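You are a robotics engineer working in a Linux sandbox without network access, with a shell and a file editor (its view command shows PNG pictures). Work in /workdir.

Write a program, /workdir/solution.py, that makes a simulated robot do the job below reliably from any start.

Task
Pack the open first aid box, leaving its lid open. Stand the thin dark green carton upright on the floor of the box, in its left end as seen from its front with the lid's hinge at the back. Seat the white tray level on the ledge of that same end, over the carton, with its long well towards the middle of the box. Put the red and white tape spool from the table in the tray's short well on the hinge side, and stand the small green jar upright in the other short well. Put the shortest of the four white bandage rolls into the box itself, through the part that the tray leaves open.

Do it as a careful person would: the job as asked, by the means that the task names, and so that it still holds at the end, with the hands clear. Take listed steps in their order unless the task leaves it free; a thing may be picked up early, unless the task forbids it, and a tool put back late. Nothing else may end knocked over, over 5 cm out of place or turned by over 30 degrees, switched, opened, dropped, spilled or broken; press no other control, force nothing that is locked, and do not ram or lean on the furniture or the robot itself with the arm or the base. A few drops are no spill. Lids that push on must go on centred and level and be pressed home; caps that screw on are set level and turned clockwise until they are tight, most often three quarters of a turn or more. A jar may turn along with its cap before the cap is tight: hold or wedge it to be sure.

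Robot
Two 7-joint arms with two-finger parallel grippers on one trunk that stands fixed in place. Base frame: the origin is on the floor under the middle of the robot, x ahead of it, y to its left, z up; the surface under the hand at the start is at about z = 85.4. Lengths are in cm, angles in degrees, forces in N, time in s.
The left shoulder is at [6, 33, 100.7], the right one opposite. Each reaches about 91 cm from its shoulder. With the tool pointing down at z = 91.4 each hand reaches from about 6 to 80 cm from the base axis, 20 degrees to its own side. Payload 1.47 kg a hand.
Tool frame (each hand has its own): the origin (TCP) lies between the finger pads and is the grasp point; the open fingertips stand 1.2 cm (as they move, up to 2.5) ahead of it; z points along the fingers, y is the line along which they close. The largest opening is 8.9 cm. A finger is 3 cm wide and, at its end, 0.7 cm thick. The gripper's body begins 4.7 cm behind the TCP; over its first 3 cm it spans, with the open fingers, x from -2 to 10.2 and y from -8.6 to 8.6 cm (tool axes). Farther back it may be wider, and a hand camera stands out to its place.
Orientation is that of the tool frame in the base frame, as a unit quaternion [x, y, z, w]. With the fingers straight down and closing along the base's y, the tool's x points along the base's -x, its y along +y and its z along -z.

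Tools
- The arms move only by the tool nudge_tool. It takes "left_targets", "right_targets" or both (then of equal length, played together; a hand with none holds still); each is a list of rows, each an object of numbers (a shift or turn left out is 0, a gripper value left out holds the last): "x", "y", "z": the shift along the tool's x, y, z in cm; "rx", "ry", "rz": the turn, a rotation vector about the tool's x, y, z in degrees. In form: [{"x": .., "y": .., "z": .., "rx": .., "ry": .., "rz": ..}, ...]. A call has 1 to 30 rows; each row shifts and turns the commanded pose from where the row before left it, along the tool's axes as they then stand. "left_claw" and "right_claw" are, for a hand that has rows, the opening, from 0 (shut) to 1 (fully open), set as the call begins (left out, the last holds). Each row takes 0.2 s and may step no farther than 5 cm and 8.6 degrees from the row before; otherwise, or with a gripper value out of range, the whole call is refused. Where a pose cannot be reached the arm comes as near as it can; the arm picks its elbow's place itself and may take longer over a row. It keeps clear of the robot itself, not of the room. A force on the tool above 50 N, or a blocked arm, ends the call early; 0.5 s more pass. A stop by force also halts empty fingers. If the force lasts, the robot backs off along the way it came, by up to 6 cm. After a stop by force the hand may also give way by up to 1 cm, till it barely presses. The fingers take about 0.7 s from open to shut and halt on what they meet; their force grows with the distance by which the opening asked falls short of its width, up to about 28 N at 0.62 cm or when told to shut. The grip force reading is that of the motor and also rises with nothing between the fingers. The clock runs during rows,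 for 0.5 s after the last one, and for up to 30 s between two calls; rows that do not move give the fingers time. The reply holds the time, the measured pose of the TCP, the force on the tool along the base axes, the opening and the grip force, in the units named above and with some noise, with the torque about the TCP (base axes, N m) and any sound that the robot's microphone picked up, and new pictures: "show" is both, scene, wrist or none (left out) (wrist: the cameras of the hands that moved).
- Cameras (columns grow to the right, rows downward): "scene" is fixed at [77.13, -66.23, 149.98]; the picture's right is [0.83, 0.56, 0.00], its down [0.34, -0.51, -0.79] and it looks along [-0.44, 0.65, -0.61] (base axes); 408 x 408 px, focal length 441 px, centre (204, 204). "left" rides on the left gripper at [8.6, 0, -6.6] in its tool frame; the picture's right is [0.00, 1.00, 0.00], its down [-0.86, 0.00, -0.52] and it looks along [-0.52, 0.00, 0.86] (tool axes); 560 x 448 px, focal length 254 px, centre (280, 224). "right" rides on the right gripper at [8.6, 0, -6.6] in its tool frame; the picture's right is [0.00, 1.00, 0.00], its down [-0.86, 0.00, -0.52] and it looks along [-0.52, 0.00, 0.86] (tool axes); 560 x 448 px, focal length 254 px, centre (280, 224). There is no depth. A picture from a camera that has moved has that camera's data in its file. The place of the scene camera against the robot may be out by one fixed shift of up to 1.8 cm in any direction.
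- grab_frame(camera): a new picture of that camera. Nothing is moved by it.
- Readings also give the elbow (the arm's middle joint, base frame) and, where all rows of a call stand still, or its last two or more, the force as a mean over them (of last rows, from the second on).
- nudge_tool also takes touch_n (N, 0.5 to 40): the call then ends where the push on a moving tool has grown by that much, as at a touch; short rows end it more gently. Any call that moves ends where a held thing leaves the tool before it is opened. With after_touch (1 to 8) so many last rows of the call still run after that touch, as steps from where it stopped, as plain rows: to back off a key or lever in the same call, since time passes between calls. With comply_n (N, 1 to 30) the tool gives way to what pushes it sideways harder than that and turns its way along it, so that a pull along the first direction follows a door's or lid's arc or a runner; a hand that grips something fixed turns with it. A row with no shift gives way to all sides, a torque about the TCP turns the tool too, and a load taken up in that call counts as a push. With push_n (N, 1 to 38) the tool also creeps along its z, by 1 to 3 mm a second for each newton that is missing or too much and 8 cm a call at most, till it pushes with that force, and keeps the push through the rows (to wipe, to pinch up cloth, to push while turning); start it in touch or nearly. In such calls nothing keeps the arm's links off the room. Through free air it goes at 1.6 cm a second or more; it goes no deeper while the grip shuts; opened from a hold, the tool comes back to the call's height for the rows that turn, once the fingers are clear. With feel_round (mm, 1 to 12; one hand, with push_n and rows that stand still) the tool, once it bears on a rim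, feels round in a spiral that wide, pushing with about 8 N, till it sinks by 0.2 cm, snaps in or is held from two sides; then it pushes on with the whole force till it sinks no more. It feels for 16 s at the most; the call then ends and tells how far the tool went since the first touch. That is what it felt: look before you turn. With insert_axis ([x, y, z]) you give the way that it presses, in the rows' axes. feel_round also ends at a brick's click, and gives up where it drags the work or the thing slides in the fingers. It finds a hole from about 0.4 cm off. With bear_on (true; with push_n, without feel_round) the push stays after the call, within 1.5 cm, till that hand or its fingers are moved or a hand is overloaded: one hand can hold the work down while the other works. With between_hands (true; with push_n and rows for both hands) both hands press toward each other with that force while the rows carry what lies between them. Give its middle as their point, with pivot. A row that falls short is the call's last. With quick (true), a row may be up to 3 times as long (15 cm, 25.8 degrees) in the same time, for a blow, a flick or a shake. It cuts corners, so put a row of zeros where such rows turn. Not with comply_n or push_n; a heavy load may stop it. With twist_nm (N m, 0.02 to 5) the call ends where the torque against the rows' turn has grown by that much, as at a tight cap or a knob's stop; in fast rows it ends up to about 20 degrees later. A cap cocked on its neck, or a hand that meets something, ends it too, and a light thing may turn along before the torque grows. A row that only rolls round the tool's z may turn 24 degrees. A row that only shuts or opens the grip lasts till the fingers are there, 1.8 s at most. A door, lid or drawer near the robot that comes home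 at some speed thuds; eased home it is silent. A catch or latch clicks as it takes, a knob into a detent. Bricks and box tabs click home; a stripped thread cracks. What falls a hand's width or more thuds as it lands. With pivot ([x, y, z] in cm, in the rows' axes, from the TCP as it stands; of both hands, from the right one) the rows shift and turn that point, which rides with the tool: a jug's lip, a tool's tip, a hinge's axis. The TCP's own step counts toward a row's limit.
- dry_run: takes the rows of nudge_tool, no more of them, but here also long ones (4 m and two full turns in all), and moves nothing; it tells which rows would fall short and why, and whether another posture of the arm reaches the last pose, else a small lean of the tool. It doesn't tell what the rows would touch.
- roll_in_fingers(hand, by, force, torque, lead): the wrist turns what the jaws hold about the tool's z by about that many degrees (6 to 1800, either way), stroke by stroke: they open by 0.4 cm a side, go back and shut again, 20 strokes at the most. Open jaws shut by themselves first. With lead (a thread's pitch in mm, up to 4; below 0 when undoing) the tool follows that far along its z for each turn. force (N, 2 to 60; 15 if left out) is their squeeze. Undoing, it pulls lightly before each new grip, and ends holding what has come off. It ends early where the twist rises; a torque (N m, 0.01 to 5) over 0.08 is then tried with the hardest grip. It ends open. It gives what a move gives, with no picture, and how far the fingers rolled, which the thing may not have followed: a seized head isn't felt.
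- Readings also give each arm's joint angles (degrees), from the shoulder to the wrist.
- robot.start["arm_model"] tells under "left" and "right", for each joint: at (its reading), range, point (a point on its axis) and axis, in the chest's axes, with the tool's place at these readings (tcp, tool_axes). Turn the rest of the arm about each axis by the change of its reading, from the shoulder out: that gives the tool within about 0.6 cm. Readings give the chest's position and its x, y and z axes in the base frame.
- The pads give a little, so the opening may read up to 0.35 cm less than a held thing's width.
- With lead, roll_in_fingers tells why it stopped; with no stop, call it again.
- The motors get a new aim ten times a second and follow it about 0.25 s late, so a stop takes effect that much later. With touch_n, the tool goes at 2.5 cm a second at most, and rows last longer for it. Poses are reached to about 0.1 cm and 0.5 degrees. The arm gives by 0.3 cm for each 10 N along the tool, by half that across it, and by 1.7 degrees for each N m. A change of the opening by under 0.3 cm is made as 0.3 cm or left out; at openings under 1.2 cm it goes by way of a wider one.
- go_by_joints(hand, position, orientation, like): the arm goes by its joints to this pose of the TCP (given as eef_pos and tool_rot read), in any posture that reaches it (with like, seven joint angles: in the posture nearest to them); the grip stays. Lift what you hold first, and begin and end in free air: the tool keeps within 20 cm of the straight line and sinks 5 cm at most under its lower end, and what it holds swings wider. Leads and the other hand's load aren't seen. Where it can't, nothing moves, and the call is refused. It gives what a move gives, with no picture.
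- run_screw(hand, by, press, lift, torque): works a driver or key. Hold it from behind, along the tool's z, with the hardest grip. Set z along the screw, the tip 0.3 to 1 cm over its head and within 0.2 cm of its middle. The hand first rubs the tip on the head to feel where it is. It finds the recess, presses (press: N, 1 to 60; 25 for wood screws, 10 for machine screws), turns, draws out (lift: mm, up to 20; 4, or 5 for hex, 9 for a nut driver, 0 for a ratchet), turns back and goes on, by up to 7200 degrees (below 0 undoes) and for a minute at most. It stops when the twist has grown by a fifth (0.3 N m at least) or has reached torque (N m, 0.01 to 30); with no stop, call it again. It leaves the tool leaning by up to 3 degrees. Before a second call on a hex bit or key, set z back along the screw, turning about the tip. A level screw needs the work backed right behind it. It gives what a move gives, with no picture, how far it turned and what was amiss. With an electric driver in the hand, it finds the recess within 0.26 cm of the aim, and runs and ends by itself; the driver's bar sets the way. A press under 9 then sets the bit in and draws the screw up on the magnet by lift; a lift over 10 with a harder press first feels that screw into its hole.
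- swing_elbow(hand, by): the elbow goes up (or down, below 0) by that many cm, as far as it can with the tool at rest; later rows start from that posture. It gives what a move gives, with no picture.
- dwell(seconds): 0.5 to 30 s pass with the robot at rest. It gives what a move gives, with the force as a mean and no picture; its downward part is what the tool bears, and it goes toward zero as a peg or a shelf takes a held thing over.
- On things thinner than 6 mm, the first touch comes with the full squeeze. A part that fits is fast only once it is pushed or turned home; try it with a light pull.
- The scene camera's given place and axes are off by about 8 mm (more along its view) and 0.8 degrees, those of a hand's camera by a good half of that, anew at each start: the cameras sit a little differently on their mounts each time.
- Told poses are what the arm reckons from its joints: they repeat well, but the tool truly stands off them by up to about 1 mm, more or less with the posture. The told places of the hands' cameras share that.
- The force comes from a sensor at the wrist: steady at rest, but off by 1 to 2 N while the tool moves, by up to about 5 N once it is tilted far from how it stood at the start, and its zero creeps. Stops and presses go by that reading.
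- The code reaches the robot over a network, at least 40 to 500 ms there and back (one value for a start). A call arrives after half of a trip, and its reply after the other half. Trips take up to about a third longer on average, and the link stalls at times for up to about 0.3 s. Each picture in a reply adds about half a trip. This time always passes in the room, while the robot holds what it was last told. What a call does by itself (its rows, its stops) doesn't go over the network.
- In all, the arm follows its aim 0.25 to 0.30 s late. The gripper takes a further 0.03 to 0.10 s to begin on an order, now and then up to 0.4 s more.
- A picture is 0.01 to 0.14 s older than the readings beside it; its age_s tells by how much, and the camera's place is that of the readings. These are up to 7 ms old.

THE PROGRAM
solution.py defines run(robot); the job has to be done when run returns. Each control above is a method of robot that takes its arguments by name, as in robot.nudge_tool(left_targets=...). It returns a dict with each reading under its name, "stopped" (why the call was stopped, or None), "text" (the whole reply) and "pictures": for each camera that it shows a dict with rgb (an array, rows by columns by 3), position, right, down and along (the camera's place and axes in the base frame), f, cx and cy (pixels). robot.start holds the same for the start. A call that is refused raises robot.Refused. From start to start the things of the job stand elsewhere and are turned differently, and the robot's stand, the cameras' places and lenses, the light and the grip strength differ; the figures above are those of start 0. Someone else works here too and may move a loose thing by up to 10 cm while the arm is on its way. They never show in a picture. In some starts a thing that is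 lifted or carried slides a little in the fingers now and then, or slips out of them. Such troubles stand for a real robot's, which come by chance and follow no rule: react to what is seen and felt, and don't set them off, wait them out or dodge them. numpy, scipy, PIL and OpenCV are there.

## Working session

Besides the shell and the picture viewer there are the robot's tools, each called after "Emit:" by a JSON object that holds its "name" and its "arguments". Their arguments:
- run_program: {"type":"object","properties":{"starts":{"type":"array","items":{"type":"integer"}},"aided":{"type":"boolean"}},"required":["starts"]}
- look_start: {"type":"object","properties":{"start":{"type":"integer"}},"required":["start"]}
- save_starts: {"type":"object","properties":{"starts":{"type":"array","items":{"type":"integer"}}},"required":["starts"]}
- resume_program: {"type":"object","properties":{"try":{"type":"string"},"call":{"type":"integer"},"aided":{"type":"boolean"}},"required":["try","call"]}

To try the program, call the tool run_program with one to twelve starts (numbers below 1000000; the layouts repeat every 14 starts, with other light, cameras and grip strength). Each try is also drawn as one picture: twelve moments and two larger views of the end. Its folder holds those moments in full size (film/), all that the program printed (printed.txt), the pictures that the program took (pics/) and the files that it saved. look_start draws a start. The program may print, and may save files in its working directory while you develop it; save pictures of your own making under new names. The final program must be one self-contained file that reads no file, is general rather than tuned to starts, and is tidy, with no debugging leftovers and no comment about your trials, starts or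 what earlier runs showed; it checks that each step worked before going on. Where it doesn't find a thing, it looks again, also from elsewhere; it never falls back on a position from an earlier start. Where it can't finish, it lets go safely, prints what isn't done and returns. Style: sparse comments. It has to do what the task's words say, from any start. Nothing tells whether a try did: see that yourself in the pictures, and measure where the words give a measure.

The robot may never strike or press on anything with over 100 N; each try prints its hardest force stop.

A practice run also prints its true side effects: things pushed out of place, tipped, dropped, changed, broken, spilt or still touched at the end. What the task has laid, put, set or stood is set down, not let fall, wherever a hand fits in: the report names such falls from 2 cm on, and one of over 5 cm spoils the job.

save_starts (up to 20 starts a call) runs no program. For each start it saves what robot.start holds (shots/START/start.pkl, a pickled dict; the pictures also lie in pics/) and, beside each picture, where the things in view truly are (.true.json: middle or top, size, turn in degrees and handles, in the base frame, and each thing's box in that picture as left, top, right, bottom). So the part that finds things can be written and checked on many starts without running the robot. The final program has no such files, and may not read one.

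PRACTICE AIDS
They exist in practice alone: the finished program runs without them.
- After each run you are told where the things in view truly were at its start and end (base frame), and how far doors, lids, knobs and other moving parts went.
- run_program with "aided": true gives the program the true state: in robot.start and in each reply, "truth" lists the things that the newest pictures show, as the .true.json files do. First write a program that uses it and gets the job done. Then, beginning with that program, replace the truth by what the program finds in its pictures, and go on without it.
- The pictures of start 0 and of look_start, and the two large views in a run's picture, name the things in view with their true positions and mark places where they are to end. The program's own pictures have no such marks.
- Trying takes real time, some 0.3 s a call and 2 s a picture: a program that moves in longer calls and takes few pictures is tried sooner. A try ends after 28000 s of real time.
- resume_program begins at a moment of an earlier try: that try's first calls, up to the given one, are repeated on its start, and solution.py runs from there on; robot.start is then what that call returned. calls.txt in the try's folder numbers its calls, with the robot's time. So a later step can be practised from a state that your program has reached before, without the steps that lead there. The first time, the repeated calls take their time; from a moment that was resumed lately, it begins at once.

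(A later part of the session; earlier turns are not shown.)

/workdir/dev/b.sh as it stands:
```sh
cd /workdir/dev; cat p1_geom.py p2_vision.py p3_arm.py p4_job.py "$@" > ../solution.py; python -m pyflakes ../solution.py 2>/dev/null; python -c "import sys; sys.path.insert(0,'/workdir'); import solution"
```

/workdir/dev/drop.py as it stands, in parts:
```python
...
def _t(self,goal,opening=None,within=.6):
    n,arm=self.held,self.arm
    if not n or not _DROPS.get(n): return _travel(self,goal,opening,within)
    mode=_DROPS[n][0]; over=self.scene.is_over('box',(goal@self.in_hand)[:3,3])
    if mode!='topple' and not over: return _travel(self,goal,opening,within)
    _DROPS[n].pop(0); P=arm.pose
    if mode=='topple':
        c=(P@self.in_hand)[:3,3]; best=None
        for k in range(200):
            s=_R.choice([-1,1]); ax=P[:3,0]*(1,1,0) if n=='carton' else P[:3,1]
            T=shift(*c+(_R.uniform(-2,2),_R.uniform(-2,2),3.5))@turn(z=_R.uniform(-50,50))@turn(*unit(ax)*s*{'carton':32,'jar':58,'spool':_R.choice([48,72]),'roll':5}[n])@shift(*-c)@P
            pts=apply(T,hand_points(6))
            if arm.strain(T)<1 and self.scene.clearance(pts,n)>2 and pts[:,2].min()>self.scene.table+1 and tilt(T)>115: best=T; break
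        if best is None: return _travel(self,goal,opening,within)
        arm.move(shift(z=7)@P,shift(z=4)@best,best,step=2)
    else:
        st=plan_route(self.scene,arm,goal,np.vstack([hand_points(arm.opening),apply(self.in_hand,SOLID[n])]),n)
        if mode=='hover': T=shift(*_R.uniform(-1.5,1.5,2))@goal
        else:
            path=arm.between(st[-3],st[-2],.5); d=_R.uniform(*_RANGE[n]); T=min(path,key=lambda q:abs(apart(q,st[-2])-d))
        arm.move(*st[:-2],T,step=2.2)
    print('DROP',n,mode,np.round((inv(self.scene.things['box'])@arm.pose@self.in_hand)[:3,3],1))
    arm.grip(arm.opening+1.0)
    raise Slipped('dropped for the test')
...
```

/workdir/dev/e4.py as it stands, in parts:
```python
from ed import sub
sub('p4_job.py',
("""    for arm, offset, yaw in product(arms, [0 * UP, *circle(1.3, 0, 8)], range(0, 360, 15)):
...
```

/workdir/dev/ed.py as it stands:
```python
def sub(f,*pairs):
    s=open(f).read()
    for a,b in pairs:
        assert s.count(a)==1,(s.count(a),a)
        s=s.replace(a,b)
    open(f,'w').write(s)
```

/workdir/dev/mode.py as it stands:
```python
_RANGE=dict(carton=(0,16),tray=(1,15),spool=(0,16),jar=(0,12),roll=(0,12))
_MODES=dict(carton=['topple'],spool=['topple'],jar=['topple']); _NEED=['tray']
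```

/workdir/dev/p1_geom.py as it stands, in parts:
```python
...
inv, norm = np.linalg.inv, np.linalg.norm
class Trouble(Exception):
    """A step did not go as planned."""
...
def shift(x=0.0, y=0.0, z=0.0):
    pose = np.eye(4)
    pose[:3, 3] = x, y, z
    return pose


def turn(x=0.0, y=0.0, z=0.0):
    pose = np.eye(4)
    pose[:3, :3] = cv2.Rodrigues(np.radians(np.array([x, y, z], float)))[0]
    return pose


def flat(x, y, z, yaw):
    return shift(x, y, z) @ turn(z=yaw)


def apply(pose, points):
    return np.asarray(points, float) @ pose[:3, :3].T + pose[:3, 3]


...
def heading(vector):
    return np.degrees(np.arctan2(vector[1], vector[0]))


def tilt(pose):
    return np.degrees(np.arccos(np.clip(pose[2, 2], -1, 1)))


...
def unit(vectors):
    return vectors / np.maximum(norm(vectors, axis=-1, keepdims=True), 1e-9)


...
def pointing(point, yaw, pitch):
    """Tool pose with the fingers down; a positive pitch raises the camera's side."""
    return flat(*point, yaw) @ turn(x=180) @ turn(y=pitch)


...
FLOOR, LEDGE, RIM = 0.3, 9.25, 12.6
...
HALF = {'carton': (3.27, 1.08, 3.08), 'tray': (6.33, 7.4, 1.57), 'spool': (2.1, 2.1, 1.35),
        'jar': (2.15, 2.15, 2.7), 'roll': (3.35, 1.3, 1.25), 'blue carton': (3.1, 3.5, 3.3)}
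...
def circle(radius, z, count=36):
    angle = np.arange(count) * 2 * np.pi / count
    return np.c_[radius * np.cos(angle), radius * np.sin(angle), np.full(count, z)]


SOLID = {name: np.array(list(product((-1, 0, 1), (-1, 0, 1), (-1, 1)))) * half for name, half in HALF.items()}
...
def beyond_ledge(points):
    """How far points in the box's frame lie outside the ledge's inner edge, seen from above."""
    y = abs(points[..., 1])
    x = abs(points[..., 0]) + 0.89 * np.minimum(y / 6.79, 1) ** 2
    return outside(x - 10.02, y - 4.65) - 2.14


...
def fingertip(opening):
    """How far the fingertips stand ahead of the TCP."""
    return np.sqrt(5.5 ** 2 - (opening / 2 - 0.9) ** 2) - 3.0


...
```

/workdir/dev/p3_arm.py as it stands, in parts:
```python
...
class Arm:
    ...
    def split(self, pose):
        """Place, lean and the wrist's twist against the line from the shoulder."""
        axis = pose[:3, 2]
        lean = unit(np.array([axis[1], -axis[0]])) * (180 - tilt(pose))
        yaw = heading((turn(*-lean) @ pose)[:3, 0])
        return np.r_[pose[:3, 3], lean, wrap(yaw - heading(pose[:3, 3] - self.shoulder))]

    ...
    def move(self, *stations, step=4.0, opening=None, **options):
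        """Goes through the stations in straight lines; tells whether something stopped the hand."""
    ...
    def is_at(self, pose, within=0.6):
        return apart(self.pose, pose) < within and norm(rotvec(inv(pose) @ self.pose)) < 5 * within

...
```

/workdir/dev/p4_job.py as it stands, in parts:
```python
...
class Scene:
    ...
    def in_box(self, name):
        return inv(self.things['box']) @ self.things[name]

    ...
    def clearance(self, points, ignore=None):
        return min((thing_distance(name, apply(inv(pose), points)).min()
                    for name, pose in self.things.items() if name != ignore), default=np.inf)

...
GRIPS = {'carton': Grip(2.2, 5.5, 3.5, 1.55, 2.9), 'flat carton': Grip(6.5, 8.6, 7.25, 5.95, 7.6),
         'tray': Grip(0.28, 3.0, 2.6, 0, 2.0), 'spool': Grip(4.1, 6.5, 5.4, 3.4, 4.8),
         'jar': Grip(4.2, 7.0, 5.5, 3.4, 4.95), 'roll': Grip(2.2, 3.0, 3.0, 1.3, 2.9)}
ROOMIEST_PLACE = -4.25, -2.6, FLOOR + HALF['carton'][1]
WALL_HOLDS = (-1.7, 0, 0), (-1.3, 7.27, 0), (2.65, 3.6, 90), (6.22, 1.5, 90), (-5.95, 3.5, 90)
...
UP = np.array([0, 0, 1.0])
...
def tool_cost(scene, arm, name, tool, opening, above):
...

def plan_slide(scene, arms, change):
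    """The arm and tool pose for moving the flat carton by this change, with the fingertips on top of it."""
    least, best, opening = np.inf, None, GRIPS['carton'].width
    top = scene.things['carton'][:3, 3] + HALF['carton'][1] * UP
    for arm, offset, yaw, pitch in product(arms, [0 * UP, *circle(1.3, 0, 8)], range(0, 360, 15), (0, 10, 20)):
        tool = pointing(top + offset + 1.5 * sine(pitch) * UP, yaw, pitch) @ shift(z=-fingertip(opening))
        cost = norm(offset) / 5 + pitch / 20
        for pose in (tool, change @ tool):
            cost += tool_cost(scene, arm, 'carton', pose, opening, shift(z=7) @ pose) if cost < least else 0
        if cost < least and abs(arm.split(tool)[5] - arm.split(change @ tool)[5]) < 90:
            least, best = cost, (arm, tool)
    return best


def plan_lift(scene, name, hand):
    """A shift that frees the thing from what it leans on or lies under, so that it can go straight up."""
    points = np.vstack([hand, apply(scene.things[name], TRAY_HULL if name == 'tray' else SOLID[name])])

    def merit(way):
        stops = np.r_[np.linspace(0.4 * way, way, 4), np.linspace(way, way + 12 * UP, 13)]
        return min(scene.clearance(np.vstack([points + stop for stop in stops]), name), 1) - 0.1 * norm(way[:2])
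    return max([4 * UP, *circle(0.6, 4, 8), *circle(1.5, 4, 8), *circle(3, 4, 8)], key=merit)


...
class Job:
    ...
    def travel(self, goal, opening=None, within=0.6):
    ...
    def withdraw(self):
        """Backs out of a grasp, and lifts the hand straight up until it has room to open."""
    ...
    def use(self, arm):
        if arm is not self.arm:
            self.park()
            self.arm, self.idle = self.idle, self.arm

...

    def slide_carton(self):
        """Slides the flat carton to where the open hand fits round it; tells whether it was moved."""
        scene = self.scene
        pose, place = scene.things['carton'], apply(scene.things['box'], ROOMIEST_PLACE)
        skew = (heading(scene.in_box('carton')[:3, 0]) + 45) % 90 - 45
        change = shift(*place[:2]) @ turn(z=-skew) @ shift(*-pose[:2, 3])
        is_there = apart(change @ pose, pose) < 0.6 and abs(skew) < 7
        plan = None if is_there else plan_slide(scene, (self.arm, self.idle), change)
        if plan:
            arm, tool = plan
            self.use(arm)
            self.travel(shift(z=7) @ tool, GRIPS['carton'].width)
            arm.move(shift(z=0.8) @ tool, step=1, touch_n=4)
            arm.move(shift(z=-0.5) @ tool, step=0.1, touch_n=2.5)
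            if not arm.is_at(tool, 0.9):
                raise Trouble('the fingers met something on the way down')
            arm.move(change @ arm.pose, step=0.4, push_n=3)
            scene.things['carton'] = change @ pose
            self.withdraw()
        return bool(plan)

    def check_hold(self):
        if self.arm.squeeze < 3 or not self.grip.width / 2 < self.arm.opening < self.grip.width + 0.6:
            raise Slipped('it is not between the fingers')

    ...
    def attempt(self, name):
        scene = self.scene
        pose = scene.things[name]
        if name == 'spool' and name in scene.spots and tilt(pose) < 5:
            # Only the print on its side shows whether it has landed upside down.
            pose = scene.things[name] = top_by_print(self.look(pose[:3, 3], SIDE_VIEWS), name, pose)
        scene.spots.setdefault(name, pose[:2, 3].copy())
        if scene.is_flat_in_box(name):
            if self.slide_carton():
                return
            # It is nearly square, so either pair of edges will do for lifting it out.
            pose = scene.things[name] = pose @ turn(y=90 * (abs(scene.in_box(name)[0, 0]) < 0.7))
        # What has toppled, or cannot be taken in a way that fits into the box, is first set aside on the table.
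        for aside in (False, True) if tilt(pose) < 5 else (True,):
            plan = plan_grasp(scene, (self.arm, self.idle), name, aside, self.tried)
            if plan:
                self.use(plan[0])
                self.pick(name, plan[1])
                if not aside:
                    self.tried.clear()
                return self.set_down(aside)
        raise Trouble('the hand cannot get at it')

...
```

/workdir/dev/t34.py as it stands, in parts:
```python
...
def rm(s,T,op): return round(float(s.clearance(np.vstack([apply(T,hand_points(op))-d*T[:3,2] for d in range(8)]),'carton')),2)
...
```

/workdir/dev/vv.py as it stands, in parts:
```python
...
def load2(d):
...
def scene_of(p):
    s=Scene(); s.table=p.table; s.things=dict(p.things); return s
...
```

```bash
cd /workdir/dev; python3 - <<'E'
from ed import sub
sub('drop.py',("        if mode=='hover': T=","""        if mode=='flop':
            c=(goal@self.in_hand)[:3,3]; T=shift(*c+(_R.uniform(-1,1),_R.uniform(-1,1),1))@turn(z=_R.uniform(-40,40))@turn(*unit(goal[:3,0]*(1,1,0))*_R.choice([-1,1])*_R.uniform(18,28))@shift(*-c)@goal
        elif mode=='hover': T="""))
E
echo "_MODES=dict(carton=['flop']); _NEED=[]" > mode.py; sh b.sh dbg.py drop.py mode.py
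```

```text
(no output)
```

Emit:
{"name": "run_program", "arguments": {"starts": [60,61,63,68], "aided": true}}

```text
start 60: the program ran to its end; ended at 361 s after 154 calls; force stops 0; side effects: none; picture: runs/019_start60/film.png
truly, at the start (base frame, cm): dark green carton middle [34.1, 20.1, 87.1], turned -83.0 degrees; left end of the first aid box top [54.1, 12.6, 84.3], turned -83.0 degrees; white tray middle [28.1, 5.9, 85.6], turned 44.0 degrees; first aid box ledge top [54.1, 12.7, 93.3], turned -83.0 degrees; tape spool middle [49.4, -20.3, 85.4], turned -63.0 degrees; tray's back well top [24.5, 7.3, 84.3], turned 44.0 degrees; green balm jar middle [37.0, -13.8, 86.5], turned -83.0 degrees; tray's front well top [29.4, 2.2, 84.3], turned 44.0 degrees; short bandage roll middle [63.2, -18.0, 85.3]; first aid box middle [55.1, 6.5, 90.3], turned -83.0 degrees; red latch middle [70.8, 8.3, 112.2], turned to -20.0 degrees (shut 0.0, open 80.0); balm jar lid middle [37.0, -13.8, 88.7], turned -83.0 degrees; first aid box lid middle [70.2, 8.2, 103.3], turned to 115.0 degrees (shut 0.0, open 115.0); red carrying handle middle [70.4, 8.2, 100.5], turned to 0.0 degrees (shut 0.0, open 90.0); light blue carton middle [57.5, 4.5, 87.6], turned -82.0 degrees
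truly, at the end (base frame, cm): dark green carton middle [34.1, 20.1, 87.1], turned 40.0 degrees; left end of the first aid box top [53.7, 12.9, 84.3], turned -82.0 degrees; white tray middle [28.1, 5.9, 85.6], turned 44.0 degrees; first aid box ledge top [53.7, 13.0, 93.3], turned -82.0 degrees; tape spool middle [49.4, -20.3, 85.4], turned -63.0 degrees; tray's back well top [24.5, 7.3, 84.3], turned 44.0 degrees; green balm jar middle [37.0, -13.8, 86.5], turned -83.0 degrees; tray's front well top [29.4, 2.2, 84.3], turned 44.0 degrees; short bandage roll middle [63.2, -18.0, 85.3]; first aid box middle [54.9, 6.9, 90.3], turned -82.0 degrees; balm jar lid middle [37.0, -13.8, 88.7], turned -83.0 degrees; white tape cover middle [49.4, -20.3, 85.4], turned -63.0 degrees; gauze packet middle [58.4, -31.1, 84.5]; bandage roll middle [59.1, -21.7, 85.3]
truly, parts that move: red latch turns from 0 (shut) to 80 (open) degrees: -20 at the start, -20 to -20 on the way, -20 at the end; first aid box lid turns from 0 (shut) to 115 (open) degrees: 115 at the start, 115 to 115 on the way, 115 at the end; red carrying handle turns from 0 (shut) to 90 (open) degrees: 0 at the start, 0 to 0.1 on the way, 0.1 at the end
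DROP carton flop [-6.2  0.7 18.6]
carton: dropped for the test
FAILED the carton could not be packed
The box is packed.
time 360.7

start 61: the program ran to its end; ended at 242 s after 110 calls; force stops 0; side effects: none; picture: runs/019_start61/film.png
truly, at the start (base frame, cm): dark green carton middle [42.0, 10.7, 87.8], turned 13.0 degrees; left end of the first aid box top [62.5, 1.3, 85.0], turned -93.0 degrees; white tray middle [34.0, -7.9, 86.2], turned -43.0 degrees; first aid box ledge top [62.5, 1.4, 93.9], turned -93.0 degrees; tape spool middle [52.3, -30.3, 86.0], turned -73.0 degrees; tray's back well top [35.3, -4.2, 85.0], turned -43.0 degrees; green balm jar middle [41.1, -21.7, 87.2], turned -93.0 degrees; tray's front well top [30.5, -9.3, 85.0], turned -43.0 degrees; short bandage roll middle [66.2, -30.3, 85.9]; first aid box middle [62.4, -4.9, 90.9], turned -93.0 degrees; balm jar lid middle [41.1, -21.7, 89.4], turned -93.0 degrees; red latch middle [78.2, -5.8, 112.8], turned to -20.0 degrees (shut 0.0, open 80.0); light blue carton middle [64.4, -7.3, 88.3], turned -92.0 degrees; first aid box lid middle [77.6, -5.8, 103.9], turned to 115.0 degrees (shut 0.0, open 115.0)
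truly, at the end (base frame, cm): dark green carton middle [62.5, 1.4, 88.1], turned 177.0 degrees; left end of the first aid box top [62.5, 1.3, 85.0], turned -93.0 degrees; white tray middle [34.0, -7.9, 86.2], turned -43.0 degrees; first aid box ledge top [62.5, 1.4, 93.9], turned -93.0 degrees; tape spool middle [52.3, -30.3, 86.0], turned -73.0 degrees; tray's back well top [35.3, -4.2, 85.0], turned -43.0 degrees; green balm jar middle [41.1, -21.7, 87.2], turned -93.0 degrees; tray's front well top [30.5, -9.3, 85.0], turned -43.0 degrees; short bandage roll middle [66.2, -30.3, 85.9]; first aid box middle [62.4, -4.9, 90.9], turned -93.0 degrees; balm jar lid middle [41.1, -21.7, 89.4], turned -93.0 degrees; white tape cover middle [52.3, -30.3, 86.0], turned -73.0 degrees; gauze packet middle [59.3, -42.5, 85.2]; bandage roll middle [61.5, -33.4, 85.9]
truly, parts that move: red latch turns from 0 (shut) to 80 (open) degrees: -20 at the start, -20 to -20 on the way, -20 at the end; first aid box lid turns from 0 (shut) to 115 (open) degrees: 115 at the start, 115 to 115 on the way, 115 at the end; red carrying handle turns from 0 (shut) to 90 (open) degrees: 0 at the start, 0 to 0.2 on the way, 0.2 at the end
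DROP carton flop [-7.3 -2.6 18.6]
carton: dropped for the test
The box is packed.
time 242.1

start 63: the program ran to its end; ended at 338 s after 134 calls; force stops 0; side effects: lozenge carton tipped; lozenge carton was dropped, not set down; picture: runs/019_start63/film.png
truly, at the start (base frame, cm): dark green carton middle [38.2, 13.3, 87.8], turned -96.0 degrees; left end of the first aid box top [56.1, 1.5, 85.0], turned -96.0 degrees; white tray middle [30.5, 2.4, 86.3], turned -82.0 degrees; first aid box ledge top [56.1, 1.6, 93.9], turned -96.0 degrees; tape spool middle [44.4, -29.5, 86.1], turned -76.0 degrees; tray's back well top [33.8, 4.5, 85.0], turned -82.0 degrees; green balm jar middle [33.7, -20.4, 87.2], turned -96.0 degrees; tray's front well top [26.8, 3.5, 85.0], turned -82.0 degrees; short bandage roll middle [58.3, -30.2, 86.0]; first aid box middle [55.8, -4.7, 91.0], turned -96.0 degrees; balm jar lid middle [33.7, -20.4, 89.4], turned -96.0 degrees; red latch middle [71.5, -6.3, 112.9], turned to -20.0 degrees (shut 0.0, open 80.0); first aid box lid middle [70.9, -6.3, 103.9], turned to 115.0 degrees (shut 0.0, open 115.0)
truly, at the end (base frame, cm): dark green carton middle [53.8, -0.4, 86.1], turned 177.0 degrees; left end of the first aid box top [56.0, 1.5, 85.0], turned -96.0 degrees; white tray middle [30.5, 2.4, 86.3], turned -82.0 degrees; first aid box ledge top [56.0, 1.6, 93.9], turned -96.0 degrees; tape spool middle [44.4, -29.5, 86.1], turned -76.0 degrees; tray's back well top [33.8, 4.5, 85.0], turned -82.0 degrees; green balm jar middle [33.7, -20.4, 87.2], turned -96.0 degrees; tray's front well top [26.8, 3.5, 85.0], turned -82.0 degrees; short bandage roll middle [58.3, -30.2, 86.0]; first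 aid box middle [55.7, -4.7, 91.0], turned -96.0 degrees; balm jar lid middle [33.7, -20.4, 89.4], turned -96.0 degrees; white tape cover middle [44.4, -29.5, 86.1], turned -76.0 degrees; gauze packet middle [50.8, -42.0, 85.2]; bandage roll middle [53.5, -33.0, 85.9]; bandage roll middle [63.6, -46.1, 85.9]
truly, parts that move: red latch turns from 0 (shut) to 80 (open) degrees: -20 at the start, -20.1 to -20 on the way, -20.1 at the end; first aid box lid turns from 0 (shut) to 115 (open) degrees: 115 at the start, 115 to 115 on the way, 115 at the end; red carrying handle turns from 0 (shut) to 90 (open) degrees: 0 at the start, 0 to 0.5 on the way, 0.5 at the end
DROP carton flop [-5.5  0.1 18.8]
carton: dropped for the test
FAILED the carton could not be packed
The box is packed.
time 338.3

start 68: the program ran to its end; ended at 294 s after 153 calls; force stops 0; side effects: lozenge carton tipped; lozenge carton was dropped, not set down; picture: runs/019_start68/film.png
truly, at the start (base frame, cm): dark green carton middle [45.9, 11.4, 88.4], turned -96.0 degrees; left end of the first aid box top [63.8, -0.2, 85.6], turned -96.0 degrees; white tray middle [40.1, -9.0, 86.8], turned -171.0 degrees; first aid box ledge top [63.8, -0.1, 94.5], turned -96.0 degrees; tape spool middle [52.2, -31.4, 86.6], turned -76.0 degrees; tray's back well top [42.2, -12.2, 85.6], turned -171.0 degrees; green balm jar middle [41.5, -22.3, 87.8], turned -96.0 degrees; tray's front well top [41.2, -5.2, 85.6], turned -171.0 degrees; short bandage roll middle [66.2, -32.0, 86.5]; first aid box middle [63.5, -6.4, 91.6], turned -96.0 degrees; balm jar lid middle [41.5, -22.3, 90.0], turned -96.0 degrees; white tape cover middle [52.2, -31.4, 86.6], turned -76.0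 degrees
truly, at the end (base frame, cm): dark green carton middle [66.5, -0.5, 86.7], turned 1.0 degrees; left end of the first aid box top [63.9, -0.2, 85.6], turned -96.0 degrees; white tray middle [40.1, -9.0, 86.8], turned -171.0 degrees; first aid box ledge top [63.9, -0.1, 94.5], turned -96.0 degrees; tape spool middle [52.2, -31.4, 86.6], turned -76.0 degrees; tray's back well top [42.2, -12.2, 85.6], turned -171.0 degrees; green balm jar middle [41.5, -22.3, 87.8], turned -96.0 degrees; tray's front well top [41.2, -5.2, 85.6], turned -171.0 degrees; short bandage roll middle [66.2, -32.0, 86.5]; first aid box middle [63.6, -6.4, 91.6], turned -96.0 degrees; balm jar lid middle [41.5, -22.3, 90.0], turned -96.0 degrees; white tape cover middle [52.2, -31.4, 86.6], turned -76.0 degrees; gauze packet middle [58.7, -43.8, 85.8]; bandage roll middle [61.3, -34.8, 86.5]
truly, parts that move: red latch turns from 0 (shut) to 80 (open) degrees: -20 at the start, -20 to -20 on the way, -20 at the end; first aid box lid turns from 0 (shut) to 115 (open) degrees: 115 at the start, 115 to 115 on the way, 115 at the end; red carrying handle turns from 0 (shut) to 90 (open) degrees: 0 at the start, 0 to 0 on the way, 0 at the end
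DROP carton flop [-8.4 -3.6 18.3]
carton: dropped for the test
carton: the hand cannot get at it
carton: the hand cannot get at it
carton: the hand cannot get at it
carton: the hand cannot get at it
carton: the hand cannot get at it
carton: the hand cannot get at it
carton: the hand cannot get at it
carton: the hand cannot get at it
carton: the hand cannot get at it
FAILED the carton could not be packed
The box is packed.
time 293.8
```

```bash
cd /workdir/runs; for s in 60 61 63 68; do echo == $s; grep -v "print p\|follow\|go_above\|review" 019_start$s/dbg.txt | sed -n '6,42p' | sed 's/stopped in row//; s/ hand): the forc.\?.\? / /' | cut -c1-150 | head -$([ $s = 60 ] && echo 32 || echo 13); done
```

```text
== 60
   let go carton [55.77, 13.18, 105.35] yaw -56.1 tilt 158.3
[94s p16 cpu1.1] sight ('carton', 2, '[55.85, 12.51, 85.44] yaw 145.4 tilt 90.0')
   STOP  12 (left None [55.62, 11.54, 89.28] yaw -45.2 tilt 170.1 [0.1, -0.1, 0.5] [0.1, 0.0, 1.2] [0.03, 0.04, -0.02]
[115s p18 cpu1.3] sight ('carton', 2, '[52.51, 10.92, 85.44] yaw -95.2 tilt 90.0')
   STOP  13 (right None [53.13, 11.64, 89.4] yaw 135.1 tilt 159.7 [-0.2, 0.1, 0.6] [-0.2, 0.0, 1.1] [-0.06, -0.01, 0.01]
[145s p20 cpu1.0] sight ('carton', 2, '[52.27, 10.76, 85.44] yaw 174.9 tilt 90.0')
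   STOP  12 (right None [52.87, 11.51, 89.41] yaw 134.7 tilt 160.1 [-0.1, 0.3, 0.4] [-0.1, 0.3, 1.1] [-0.05, -0.01, 0.0]
[168s p22 cpu1.2] sight ('carton', 2, '[52.2, 10.69, 85.44] yaw 175.1 tilt 90.0')
   STOP  10 (right None [53.58, 10.93, 89.42] yaw 119.8 tilt 159.8 [0.1, 0.0, 0.5] [0.2, 0.2, 0.5] [-0.04, 0.01, 0.01]
[191s p24 cpu1.1] sight ('carton', 2, '[51.85, 10.69, 85.44] yaw 179.0 tilt 90.0')
   STOP  10 (left None [53.61, 11.44, 89.41] yaw -119.9 tilt 160.2 [-0.4, -0.1, 0.5] [-0.5, 0.1, 2.3] [0.07, -0.03, -0.03]
[220s p26 cpu1.1] sight ('carton', 2, '[51.71, 10.81, 85.44] yaw -89.6 tilt 90.0')
   STOP  11 (left None [53.41, 11.59, 89.41] yaw -119.9 tilt 160.0 [-0.3, -0.2, 0.2] [-0.5, 0.0, 1.1] [0.03, -0.06, 0.0]
[243s p28 cpu1.1] sight ('carton', 2, '[51.44, 10.86, 85.44] yaw -178.7 tilt 90.0')
[261s p30 cpu0.2] pick ('carton', 'left', '[51.01, 10.75, 87.06] yaw -178.7 tilt 176.4', 6.2, 6.3)
   STOP  12 (left carton [34.34, 20.49, 86.78] yaw 60.3 tilt 178.0 [-0.1, -0.2, -0.3] [-0.2, -0.3, -0.3] [0.04, -0.03, -0.02]
   let go carton [34.34, 20.49, 86.78] yaw 60.3 tilt 178.0
[286s p32 cpu0.2] sight ('carton', 2, '[34.15, 20.14, 85.14] yaw 60.1 tilt 90.0')
[296s p34 cpu0.1] pick ('carton', 'left', '[33.67, 19.9, 86.62] yaw -29.9 tilt 180.0', 6.47, 15.6)
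   STOP  10 (left carton [34.02, 19.93, 86.69] yaw 60.1 tilt 179.9 [-0.3, -0.2, 0.0] [0.0, -0.3, 0.4] [0.06, -0.01, -0.02]
   let go carton [34.02, 19.93, 86.69] yaw 60.1 tilt 179.9
[314s p36 cpu0.2] sight ('carton', 2, '[34.19, 20.22, 85.14] yaw 149.8 tilt 90.0')
[327s p38 cpu0.2] pick ('carton', 'left', '[34.74, 21.17, 86.97] yaw -120.2 tilt 135.0', 6.47, 15.6)
   STOP  10 (left carton [35.56, 21.35, 88.4] yaw 40.2 tilt 134.9 [-1.5, 0.3, -0.3] [-1.3, 0.5, 0.8] [0.0, -0.22, 0.1]
   let go carton [35.56, 21.35, 88.4] yaw 40.2 tilt 134.9
[348s p40 cpu0.4] sight ('carton', 2, '[34.11, 20.14, 87.14] yaw 130.3 tilt 0.0')
[354s p42 cpu0.7] sight ('tray', 2, '[28.13, 5.83, 85.63] yaw 44.1 tilt 0.0')
[354s p42 cpu0.0] sight ('spool', 2, False)
[354s p42 cpu0.3] sight ('jar', 2, False)
== 61
   let go carton [60.89, 3.4, 106.1] yaw -63.4 tilt 155.1
[90s p16 cpu1.1] sight ('carton', 2, '[62.53, 2.99, 86.04] yaw 91.1 tilt 90.0')
   STOP  12 (right None [63.52, 2.66, 89.89] yaw 44.8 tilt 169.8 [-0.2, -0.2, 0.1] [-0.5, -0.2, 0.6] [-0.03, -0.03, -0.01]
[116s p18 cpu1.2] sight ('carton', 2, '[59.8, -0.41, 86.04] yaw -93.2 tilt 90.0')
[134s p20 cpu0.2] pick ('carton', 'right', '[58.67, -0.45, 87.66] yaw 176.8 tilt 176.4', 6.56, 16.1)
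   STOP  11 (right carton [42.19, 9.69, 87.75] yaw -80.0 tilt 178.0 [0.0, 0.1, -0.6] [0.2, 0.1, 0.1] [0.02, 0.01, -0.02]
   let go carton [42.19, 9.69, 87.75] yaw -80.0 tilt 178.0
[160s p22 cpu0.5] sight ('carton', 2, '[42.05, 10.66, 85.74] yaw -170.3 tilt 90.0')
[179s p24 cpu0.2] pick ('carton', 'left', '[41.42, 11.66, 87.57] yaw -80.3 tilt 135.0', 6.48, 13.6)
   STOP  9 (left carton [43.82, 11.37, 89.05] yaw 20.6 tilt 134.7 [-1.0, -0.7, -0.3] [-1.1, -0.4, 0.5] [0.03, -0.12, -0.03]
   let go carton [43.82, 11.37, 89.05] yaw 20.6 tilt 134.7
[198s p26 cpu0.4] sight ('carton', 2, '[42.03, 10.73, 87.74] yaw 110.3 tilt 0.0')
[206s p28 cpu0.1] pick ('carton', 'left', '[41.88, 11.14, 90.78] yaw -69.7 tilt 170.0', 2.16, 16.4)
== 63
   let go carton [55.32, 1.48, 106.21] yaw -134.3 tilt 157.2
[90s p16 cpu1.4] sight ('carton', 2, '[54.32, 0.32, 86.2] yaw -148.5 tilt 90.0')
   STOP  12 (right None [55.13, 1.33, 90.14] yaw 150.2 tilt 159.8 [0.1, 0.3, -0.4] [0.1, 0.2, 0.4] [-0.01, 0.0, 0.01]
[122s p18 cpu1.4] sight ('carton', 2, '[54.19, 0.05, 86.2] yaw -153.4 tilt 90.0')
   STOP  13 (right None [54.91, 0.95, 90.17] yaw 149.9 tilt 159.7 [-0.2, 0.2, -0.1] [0.0, 0.1, 0.5] [-0.01, 0.01, 0.01]
[146s p20 cpu1.5] sight ('carton', 2, '[54.09, -0.22, 86.2] yaw -155.0 tilt 90.0')
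   STOP  11 (right None [54.82, 0.66, 90.18] yaw 150.3 tilt 160.1 [0.0, -0.1, -0.2] [0.3, 0.3, 0.5] [-0.05, 0.0, 0.02]
[171s p22 cpu1.6] sight ('carton', 2, '[54.06, -0.33, 86.2] yaw -155.0 tilt 90.0')
   STOP  11 (right None [54.85, 0.54, 90.21] yaw 149.9 tilt 159.7 [0.2, -0.2, -0.3] [0.0, 0.1, 0.4] [-0.01, 0.01, 0.01]
[195s p24 cpu1.3] sight ('carton', 2, '[53.97, -0.32, 86.2] yaw -156.2 tilt 90.0')
   STOP  13 (right None [54.77, 0.51, 89.94] yaw 150.4 tilt 160.0 [0.1, 0.4, -0.5] [0.1, 0.3, 0.2] [-0.05, 0.03, 0.02]
[226s p26 cpu1.3] sight ('carton', 2, '[54.01, -0.3, 86.2] yaw -156.5 tilt 90.0')
   STOP  12 (right None [54.79, 0.55, 90.11] yaw 149.9 tilt 159.8 [0.0, 0.3, -0.3] [0.2, 0.1, 0.4] [-0.03, 0.03, 0.03]
== 68
   let go carton [61.37, 3.12, 106.58] yaw -49.5 tilt 158.1
[95s p16 cpu1.2] sight ('carton', 2, '[66.58, -0.49, 86.71] yaw -2.6 tilt 90.0')
[113s p20 cpu1.7] sight ('carton', 2, False)
[120s p22 cpu2.1] sight ('carton', 4, '[66.54, -0.51, 86.71] yaw -2.6 tilt 90.0')
[138s p26 cpu1.2] sight ('carton', 2, '[66.54, -0.51, 86.71] yaw -2.7 tilt 90.0')
[157s p30 cpu1.2] sight ('carton', 2, '[66.57, -0.5, 86.71] yaw -2.7 tilt 90.0')
[175s p34 cpu1.6] sight ('carton', 2, False)
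[182s p36 cpu2.0] sight ('carton', 4, '[66.55, -0.5, 86.71] yaw -2.7 tilt 90.0')
[200s p40 cpu1.2] sight ('carton', 2, '[66.54, -0.49, 86.71] yaw -2.7 tilt 90.0')
[219s p44 cpu1.2] sight ('carton', 2, '[66.55, -0.51, 86.71] yaw -2.7 tilt 90.0')
[237s p48 cpu1.7] sight ('carton', 2, False)
[244s p50 cpu2.0] sight ('carton', 4, '[66.54, -0.5, 86.71] yaw -2.7 tilt 90.0')
[262s p54 cpu1.1] sight ('carton', 2, '[66.54, -0.5, 86.71] yaw -2.7 tilt 90.0')
```

```bash
cd /workdir/dev; cat > e5.py <<'E'
from ed import sub
import re
s=open('p4_job.py').read()
a=s.index('def plan_slide'); b=s.index('def plan_lift')
s=s[:a]+'''def plan_slide(scene, arms):
    """The arm and tool poses that slide the flat carton to where the open hand fits round it, if it is not there.

    The fingertips press on its top. It goes by the middle of the free floor, as it turns only while it slides.
    """
    box, pose, opening = scene.things['box'], scene.in_box('carton'), GRIPS['carton'].width
    skew = (heading(pose[:3, 0]) + 45) % 90 - 45
    if norm(pose[:2, 3] - SLIDE_WAY[-1]) < 0.7 and abs(skew) < 8:
        return None
    places = np.array([pose[:2, 3], *SLIDE_WAY])
    gone = np.r_[0, np.cumsum(norm(np.diff(places, axis=0), axis=1))]
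    stages = [box @ flat(*place, FLOOR + 2 * HALF['carton'][1], -skew * part)
              for place, part in zip(places, gone / gone[-1])]
    least, best = np.inf, None
    for arm, offset, yaw, pitch in product(arms, [0 * UP, *circle(1.5, 0, 8)], range(0, 360, 15), (0, 10, 20)):
        tools = [stage @ pointing(offset, yaw, pitch) @ shift(1.5 * np.sign(pitch), 0, -fingertip(opening))
                 for stage in stages]
        cost = norm(offset) / 5 + pitch / 20 if np.ptp([arm.split(tool)[5] for tool in tools]) < 90 else np.inf
        for count, (tool, unfinished) in enumerate(zip(tools, (np.inf, 30, 0)), 1):
            if cost < least:
                cost += tool_cost(scene, arm, 'carton', tool, opening, shift(z=7) @ tool)
            if cost + unfinished < least:
                least, best = cost + unfinished, (arm, tools[:count])
    return best


'''+s[b:]
a=s.index('    def slide_carton'); b=s.index('    def check_hold')
s=s[:a]+'''    def slide(self, first, *others):
        arm = self.arm
        self.travel(shift(z=7) @ first, GRIPS['carton'].width)
        arm.move(shift(z=0.8) @ first, step=1, touch_n=4)
        arm.move(shift(z=-0.5) @ first, step=0.1, touch_n=2.5)
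        if not arm.is_at(first, 0.9):
            raise Trouble('the fingers met something on the way down')
        pressed = shift(z=arm.pose[2, 3] - first[2, 3] - 0.15)
        arm.move(*(pressed @ tool for tool in (first, *others)), step=0.4, touch_n=15)
        self.withdraw()

'''+s[b:]
open('p4_job.py','w').write(s)
sub('p4_job.py',("ROOMIEST_PLACE = -4.25, -2.6, FLOOR + HALF['carton'][1]","SLIDE_WAY = (-6, 0.3), (-4.25, -2.6)"),
("""            if self.slide_carton():
                return
""","""            plan = plan_slide(scene, (self.arm, self.idle))
            if plan:
                self.use(plan[0])
                return self.slide(*plan[1])
"""))
E
python3 e5.py; cat > t35.py <<'E'
import sys; sys.argv[1:]=sys.argv[1:] or ['0']
from t34 import *
for d in sys.argv[2:]:
    ps=load2('019_start'+d); s=scene_of(ps[16]); B=s.things['box']; n=0
    while n<6:
        C=s.in_box('carton') if n==0 else flat(R.uniform(-8.5,-3.5),R.uniform(-3.2,3.2),1.38,R.uniform(-45,45)*R.choice([.1,1]))@turn(x=90); S=apply(C,SOLID['carton']); s.things['carton']=B@C
        if n and(beyond_ledge(S).max()>0 or s.clearance(apply(B,S),'carton')<0): continue
        n+=1; skew=(heading(C[:3,0])+45)%90-45
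        t=time.time(); p=plan_slide(s,A); t=time.time()-t
        print(d,'slide',C[:2,3],round(skew),p and (p[0].name,round(heading((inv(B)@p[1][0])[:3,0])),(inv(B)@p[1][0])[:2,3]-C[:2,3],round(tilt(p[1][0])),[rm(s,T,2.2) for T in p[1]]),round(t,1))
E
python3 t35.py 0 60 61 > o1.txt & python3 t35.py 1 63 68 > o2.txt; wait; cat o1.txt o2.txt
```

```text
60 slide [-4.25 -2.6 ] 0 None 0.0
60 slide [-5.32 -1.47] -4 ('left', 135, array([-0.39,  1.89]), 160, [0.87, 0.87, -0.36]) 2.8
60 slide [-4.43  2.64] 1 ('left', -60, array([ 0.52, -0.9 ]), 170, [0.34, 0.17, 0.45]) 2.1
60 slide [-4.85  0.28] 4 ('left', 135, array([-0.39,  1.89]), 160, [0.97, 0.92, -0.0]) 2.9
60 slide [-4.85 -2.08] 3 ('left', -45, array([ 0.39, -0.39]), 160, [0.76, 0.14, 0.63]) 2.7
60 slide [-7.   -0.49] -42 ('left', 30, array([1.54, 1.34]), 160, [0.67, 0.84, 0.44]) 2.4
61 slide [-4.25 -2.6 ] 0 None 0.0
61 slide [-7.88  1.09] 1 ('right', 135, array([-0.39,  1.89]), 160, [0.27, 0.95, -0.13]) 2.1
61 slide [-5.07  0.96] 17 ('right', 135, array([-1.45,  1.45]), 160, [0.79, 0.76, 0.05]) 2.2
61 slide [-7.82  1.42] 0 ('right', 135, array([-0.39,  1.89]), 160, [-0.02, 0.96, -0.18]) 1.9
61 slide [-6.95 -0.09] 4 ('right', 135, array([-0.39,  1.89]), 160, [0.97, 0.93, -0.02]) 2.3
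61 slide [-6.71  0.46] -16 ('left', 30, array([0.9 , 0.52]), 170, [0.67, 0.71, -0.27]) 2.4
63 slide [-4.25 -2.6 ] 0 None 0.0
63 slide [-6.94 -0.49] 29 ('left', 150, array([-0.9 ,  0.52]), 170, [0.57, 0.5, 0.44]) 2.9
63 slide [-6.45  0.32] -43 ('right', -150, array([ 0.58, -1.34]), 160, [0.95, 1.16, 0.51]) 2.8
63 slide [-5.81 -1.09] 26 ('left', 135, array([-0.39,  1.89]), 160, [1.2, 0.52, 0.26]) 3.1
63 slide [-6.98 -0.3 ] -3 ('right', -135, array([ 1.11, -0.39]), 160, [1.1, 0.63, 0.7]) 2.7
63 slide [-7.48 -1.52] 2 ('right', -135, array([ 1.11, -0.39]), 160, [1.17, 0.6, 0.23]) 2.6
68 slide [-6.16  2.66] 3 ('right', 135, array([ 0.67, -0.67]), 160, [1.0, 0.19]) 1.0
68 slide [-7.1  -0.09] 43 ('right', 150, array([-0.9 ,  0.52]), 170, [0.74, 0.5, 0.4]) 1.8
68 slide [-5.38  1.77] 1 ('right', 135, array([-1.45,  1.45]), 160, [0.05, 0.87, -0.34]) 1.5
68 slide [-5.54 -1.54] 31 ('right', 135, array([-1.45,  1.45]), 160, [0.44, 0.56, 0.47]) 2.2
68 slide [-5.95  1.62] -32 ('right', -165, array([ 0.52, -1.2 ]), 160, [-0.04, 0.83, 0.26]) 1.5
68 slide [-4.49 -1.98] -4 None 0.0
```

```bash
cd /workdir/dev; sh b.sh dbg.py drop.py mode.py
```

```text
(no output)
```

Emit:
{"name": "run_program", "arguments": {"starts": [60,63,68,62], "aided": true}}

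```text
start 60: the program ran to its end; ended at 382 s after 165 calls; force stops 0; side effects: none; picture: runs/020_start60/film.png
truly, at the start (base frame, cm): dark green carton middle [34.1, 20.1, 87.1], turned -83.0 degrees; left end of the first aid box top [54.1, 12.6, 84.3], turned -83.0 degrees; white tray middle [28.1, 5.9, 85.6], turned 44.0 degrees; first aid box ledge top [54.1, 12.7, 93.3], turned -83.0 degrees; tape spool middle [49.4, -20.3, 85.4], turned -63.0 degrees; tray's back well top [24.5, 7.3, 84.3], turned 44.0 degrees; green balm jar middle [37.0, -13.8, 86.5], turned -83.0 degrees; tray's front well top [29.4, 2.2, 84.3], turned 44.0 degrees; short bandage roll middle [63.2, -18.0, 85.3]; first aid box middle [55.1, 6.5, 90.3], turned -83.0 degrees; red latch middle [70.8, 8.3, 112.2], turned to -20.0 degrees (shut 0.0, open 80.0); balm jar lid middle [37.0, -13.8, 88.7], turned -83.0 degrees; first aid box lid middle [70.2, 8.2, 103.3], turned to 115.0 degrees (shut 0.0, open 115.0); red carrying handle middle [70.4, 8.2, 100.5], turned to 0.0 degrees (shut 0.0, open 90.0); light blue carton middle [57.5, 4.5, 87.6], turned -82.0 degrees
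truly, at the end (base frame, cm): dark green carton middle [54.2, 13.2, 87.4], turned 16.0 degrees; left end of the first aid box top [54.1, 13.2, 84.3], turned -94.0 degrees; white tray middle [28.1, 5.9, 85.6], turned 44.0 degrees; first aid box ledge top [54.1, 13.3, 93.3], turned -94.0 degrees; tape spool middle [49.4, -20.3, 85.4], turned -63.0 degrees; tray's back well top [24.5, 7.3, 84.3], turned 44.0 degrees; green balm jar middle [37.0, -13.8, 86.5], turned -83.0 degrees; tray's front well top [29.4, 2.2, 84.3], turned 44.0 degrees; short bandage roll middle [63.2, -18.0, 85.3]; first aid box middle [54.0, 7.0, 90.3], turned -94.0 degrees; balm jar lid middle [37.0, -13.8, 88.7], turned -83.0 degrees; white tape cover middle [49.4, -20.3, 85.4], turned -63.0 degrees; gauze packet middle [58.4, -31.1, 84.5]; bandage roll middle [59.1, -21.7, 85.3]
truly, parts that move: red latch turns from 0 (shut) to 80 (open) degrees: -20 at the start, -20 to -20 on the way, -20 at the end; first aid box lid turns from 0 (shut) to 115 (open) degrees: 115 at the start, 115 to 115 on the way, 115 at the end; red carrying handle turns from 0 (shut) to 90 (open) degrees: 0 at the start, 0 to 0.3 on the way, 0.3 at the end
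DROP carton flop [-6.2  0.7 18.6]
carton: dropped for the test
The box is packed.
time 382.1

start 63: the program ran to its end; ended at 135 s after 65 calls; force stops 0; side effects: none; picture: runs/020_start63/film.png
truly, at the start (base frame, cm): dark green carton middle [38.2, 13.3, 87.8], turned -96.0 degrees; left end of the first aid box top [56.1, 1.5, 85.0], turned -96.0 degrees; white tray middle [30.5, 2.4, 86.3], turned -82.0 degrees; first aid box ledge top [56.1, 1.6, 93.9], turned -96.0 degrees; tape spool middle [44.4, -29.5, 86.1], turned -76.0 degrees; tray's back well top [33.8, 4.5, 85.0], turned -82.0 degrees; green balm jar middle [33.7, -20.4, 87.2], turned -96.0 degrees; tray's front well top [26.8, 3.5, 85.0], turned -82.0 degrees; short bandage roll middle [58.3, -30.2, 86.0]; first aid box middle [55.8, -4.7, 91.0], turned -96.0 degrees; balm jar lid middle [33.7, -20.4, 89.4], turned -96.0 degrees; red latch middle [71.5, -6.3, 112.9], turned to -20.0 degrees (shut 0.0, open 80.0); first aid box lid middle [70.9, -6.3, 103.9], turned to 115.0 degrees (shut 0.0, open 115.0)
truly, at the end (base frame, cm): dark green carton middle [56.1, 1.6, 88.1], turned 174.0 degrees; left end of the first aid box top [56.1, 1.5, 85.0], turned -96.0 degrees; white tray middle [30.5, 2.4, 86.3], turned -82.0 degrees; first aid box ledge top [56.1, 1.6, 93.9], turned -96.0 degrees; tape spool middle [44.4, -29.5, 86.1], turned -76.0 degrees; tray's back well top [33.8, 4.5, 85.0], turned -82.0 degrees; green balm jar middle [33.7, -20.4, 87.2], turned -96.0 degrees; tray's front well top [26.8, 3.5, 85.0], turned -82.0 degrees; short bandage roll middle [58.3, -30.2, 86.0]; first aid box middle [55.8, -4.7, 91.0], turned -96.0 degrees;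 balm jar lid middle [33.7, -20.4, 89.4], turned -96.0 degrees; white tape cover middle [44.4, -29.5, 86.1], turned -76.0 degrees; gauze packet middle [50.8, -42.0, 85.2]; bandage roll middle [53.5, -33.0, 85.9]; bandage roll middle [63.6, -46.1, 85.9]
truly, parts that move: red latch turns from 0 (shut) to 80 (open) degrees: -20 at the start, -20 to -20 on the way, -20 at the end; first aid box lid turns from 0 (shut) to 115 (open) degrees: 115 at the start, 115 to 115 on the way, 115 at the end; red carrying handle turns from 0 (shut) to 90 (open) degrees: 0 at the start, 0 to 0.1 on the way, 0.1 at the end
DROP carton flop [-5.5  0.  18.7]
carton: dropped for the test
The box is packed.
time 135.1

start 68: the program ran to its end; ended at 147 s after 71 calls; force stops 0; side effects: lozenge carton tipped; picture: runs/020_start68/film.png
truly, at the start (base frame, cm): dark green carton middle [45.9, 11.4, 88.4], turned -96.0 degrees; left end of the first aid box top [63.8, -0.2, 85.6], turned -96.0 degrees; white tray middle [40.1, -9.0, 86.8], turned -171.0 degrees; first aid box ledge top [63.8, -0.1, 94.5], turned -96.0 degrees; tape spool middle [52.2, -31.4, 86.6], turned -76.0 degrees; tray's back well top [42.2, -12.2, 85.6], turned -171.0 degrees; green balm jar middle [41.5, -22.3, 87.8], turned -96.0 degrees; tray's front well top [41.2, -5.2, 85.6], turned -171.0 degrees; short bandage roll middle [66.2, -32.0, 86.5]; first aid box middle [63.5, -6.4, 91.6], turned -96.0 degrees; balm jar lid middle [41.5, -22.3, 90.0], turned -96.0 degrees; white tape cover middle [52.2, -31.4, 86.6], turned -76.0 degrees
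truly, at the end (base frame, cm): dark green carton middle [64.0, -0.3, 88.9], turned -146.0 degrees; left end of the first aid box top [63.8, -0.2, 85.6], turned -96.0 degrees; white tray middle [40.1, -9.0, 86.8], turned -171.0 degrees; first aid box ledge top [63.8, -0.1, 94.5], turned -96.0 degrees; tape spool middle [52.2, -31.4, 86.6], turned -76.0 degrees; tray's back well top [42.2, -12.2, 85.6], turned -171.0 degrees; green balm jar middle [41.5, -22.3, 87.8], turned -96.0 degrees; tray's front well top [41.2, -5.2, 85.6], turned -171.0 degrees; short bandage roll middle [66.2, -32.0, 86.5]; first aid box middle [63.5, -6.4, 91.6], turned -96.0 degrees; balm jar lid middle [41.5, -22.3, 90.0], turned -96.0 degrees; white tape cover middle [52.2, -31.4, 86.6], turned -76.0 degrees; gauze packet middle [58.7, -43.8, 85.8]; bandage roll middle [61.3, -34.8, 86.5]
truly, parts that move: red latch turns from 0 (shut) to 80 (open) degrees: -20 at the start, -20 to -20 on the way, -20 at the end; first aid box lid turns from 0 (shut) to 115 (open) degrees: 115 at the start, 115 to 115 on the way, 115 at the end; red carrying handle turns from 0 (shut) to 90 (open) degrees: 0 at the start, 0 to 0.1 on the way, 0.1 at the end
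DROP carton flop [-8.5 -3.5 18.3]
carton: dropped for the test
The box is packed.
time 146.7

start 62: the program ran to its end; ended at 306 s after 128 calls; force stops 0; side effects: none; picture: runs/020_start62/film.png
truly, at the start (base frame, cm): dark green carton middle [37.7, 18.4, 87.7], turned 1.0 degrees; left end of the first aid box top [59.9, 8.0, 84.9], turned -90.0 degrees; white tray middle [38.1, 5.0, 86.2], turned 177.0 degrees; first aid box ledge top [59.9, 8.1, 93.9], turned -90.0 degrees; tape spool middle [51.5, -24.2, 86.0], turned -70.0 degrees; tray's back well top [39.5, 1.4, 84.9], turned 177.0 degrees; green balm jar middle [39.9, -16.2, 87.1], turned -90.0 degrees; tray's front well top [39.9, 8.4, 84.9], turned 177.0 degrees; short bandage roll middle [65.4, -23.4, 85.9]; first aid box middle [60.2, 1.8, 90.9], turned -90.0 degrees; balm jar lid middle [39.9, -16.2, 89.3], turned -90.0 degrees
truly, at the end (base frame, cm): dark green carton middle [59.8, 8.1, 88.0], turned 160.0 degrees; left end of the first aid box top [59.8, 8.0, 84.9], turned -90.0 degrees; white tray middle [38.1, 5.0, 86.2], turned 177.0 degrees; first aid box ledge top [59.8, 8.1, 93.9], turned -90.0 degrees; tape spool middle [51.5, -24.2, 86.0], turned -70.0 degrees; tray's back well top [39.5, 1.4, 84.9], turned 177.0 degrees; green balm jar middle [39.9, -16.2, 87.1], turned -90.0 degrees; tray's front well top [39.9, 8.4, 84.9], turned 177.0 degrees; short bandage roll middle [65.4, -23.4, 85.9]; first aid box middle [60.2, 1.8, 90.9], turned -90.0 degrees; balm jar lid middle [39.9, -16.2, 89.3], turned -90.0 degrees; white tape cover middle [51.5, -24.2, 86.0], turned -70.0 degrees; gauze packet middle [59.2, -35.9, 85.1]; bandage roll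 middle [60.9, -26.7, 85.9]
truly, parts that move: red latch turns from 0 (shut) to 80 (open) degrees: -20 at the start, -20 to -20 on the way, -20 at the end; first aid box lid turns from 0 (shut) to 115 (open) degrees: 115 at the start, 115 to 115 on the way, 115 at the end; red carrying handle turns from 0 (shut) to 90 (open) degrees: 0 at the start, 0 to 0.2 on the way, 0.2 at the end
DROP carton flop [-7.2 -0.1 18.8]
carton: dropped for the test
carton: it is no longer where it was seen
The box is packed.
time 306.2
```

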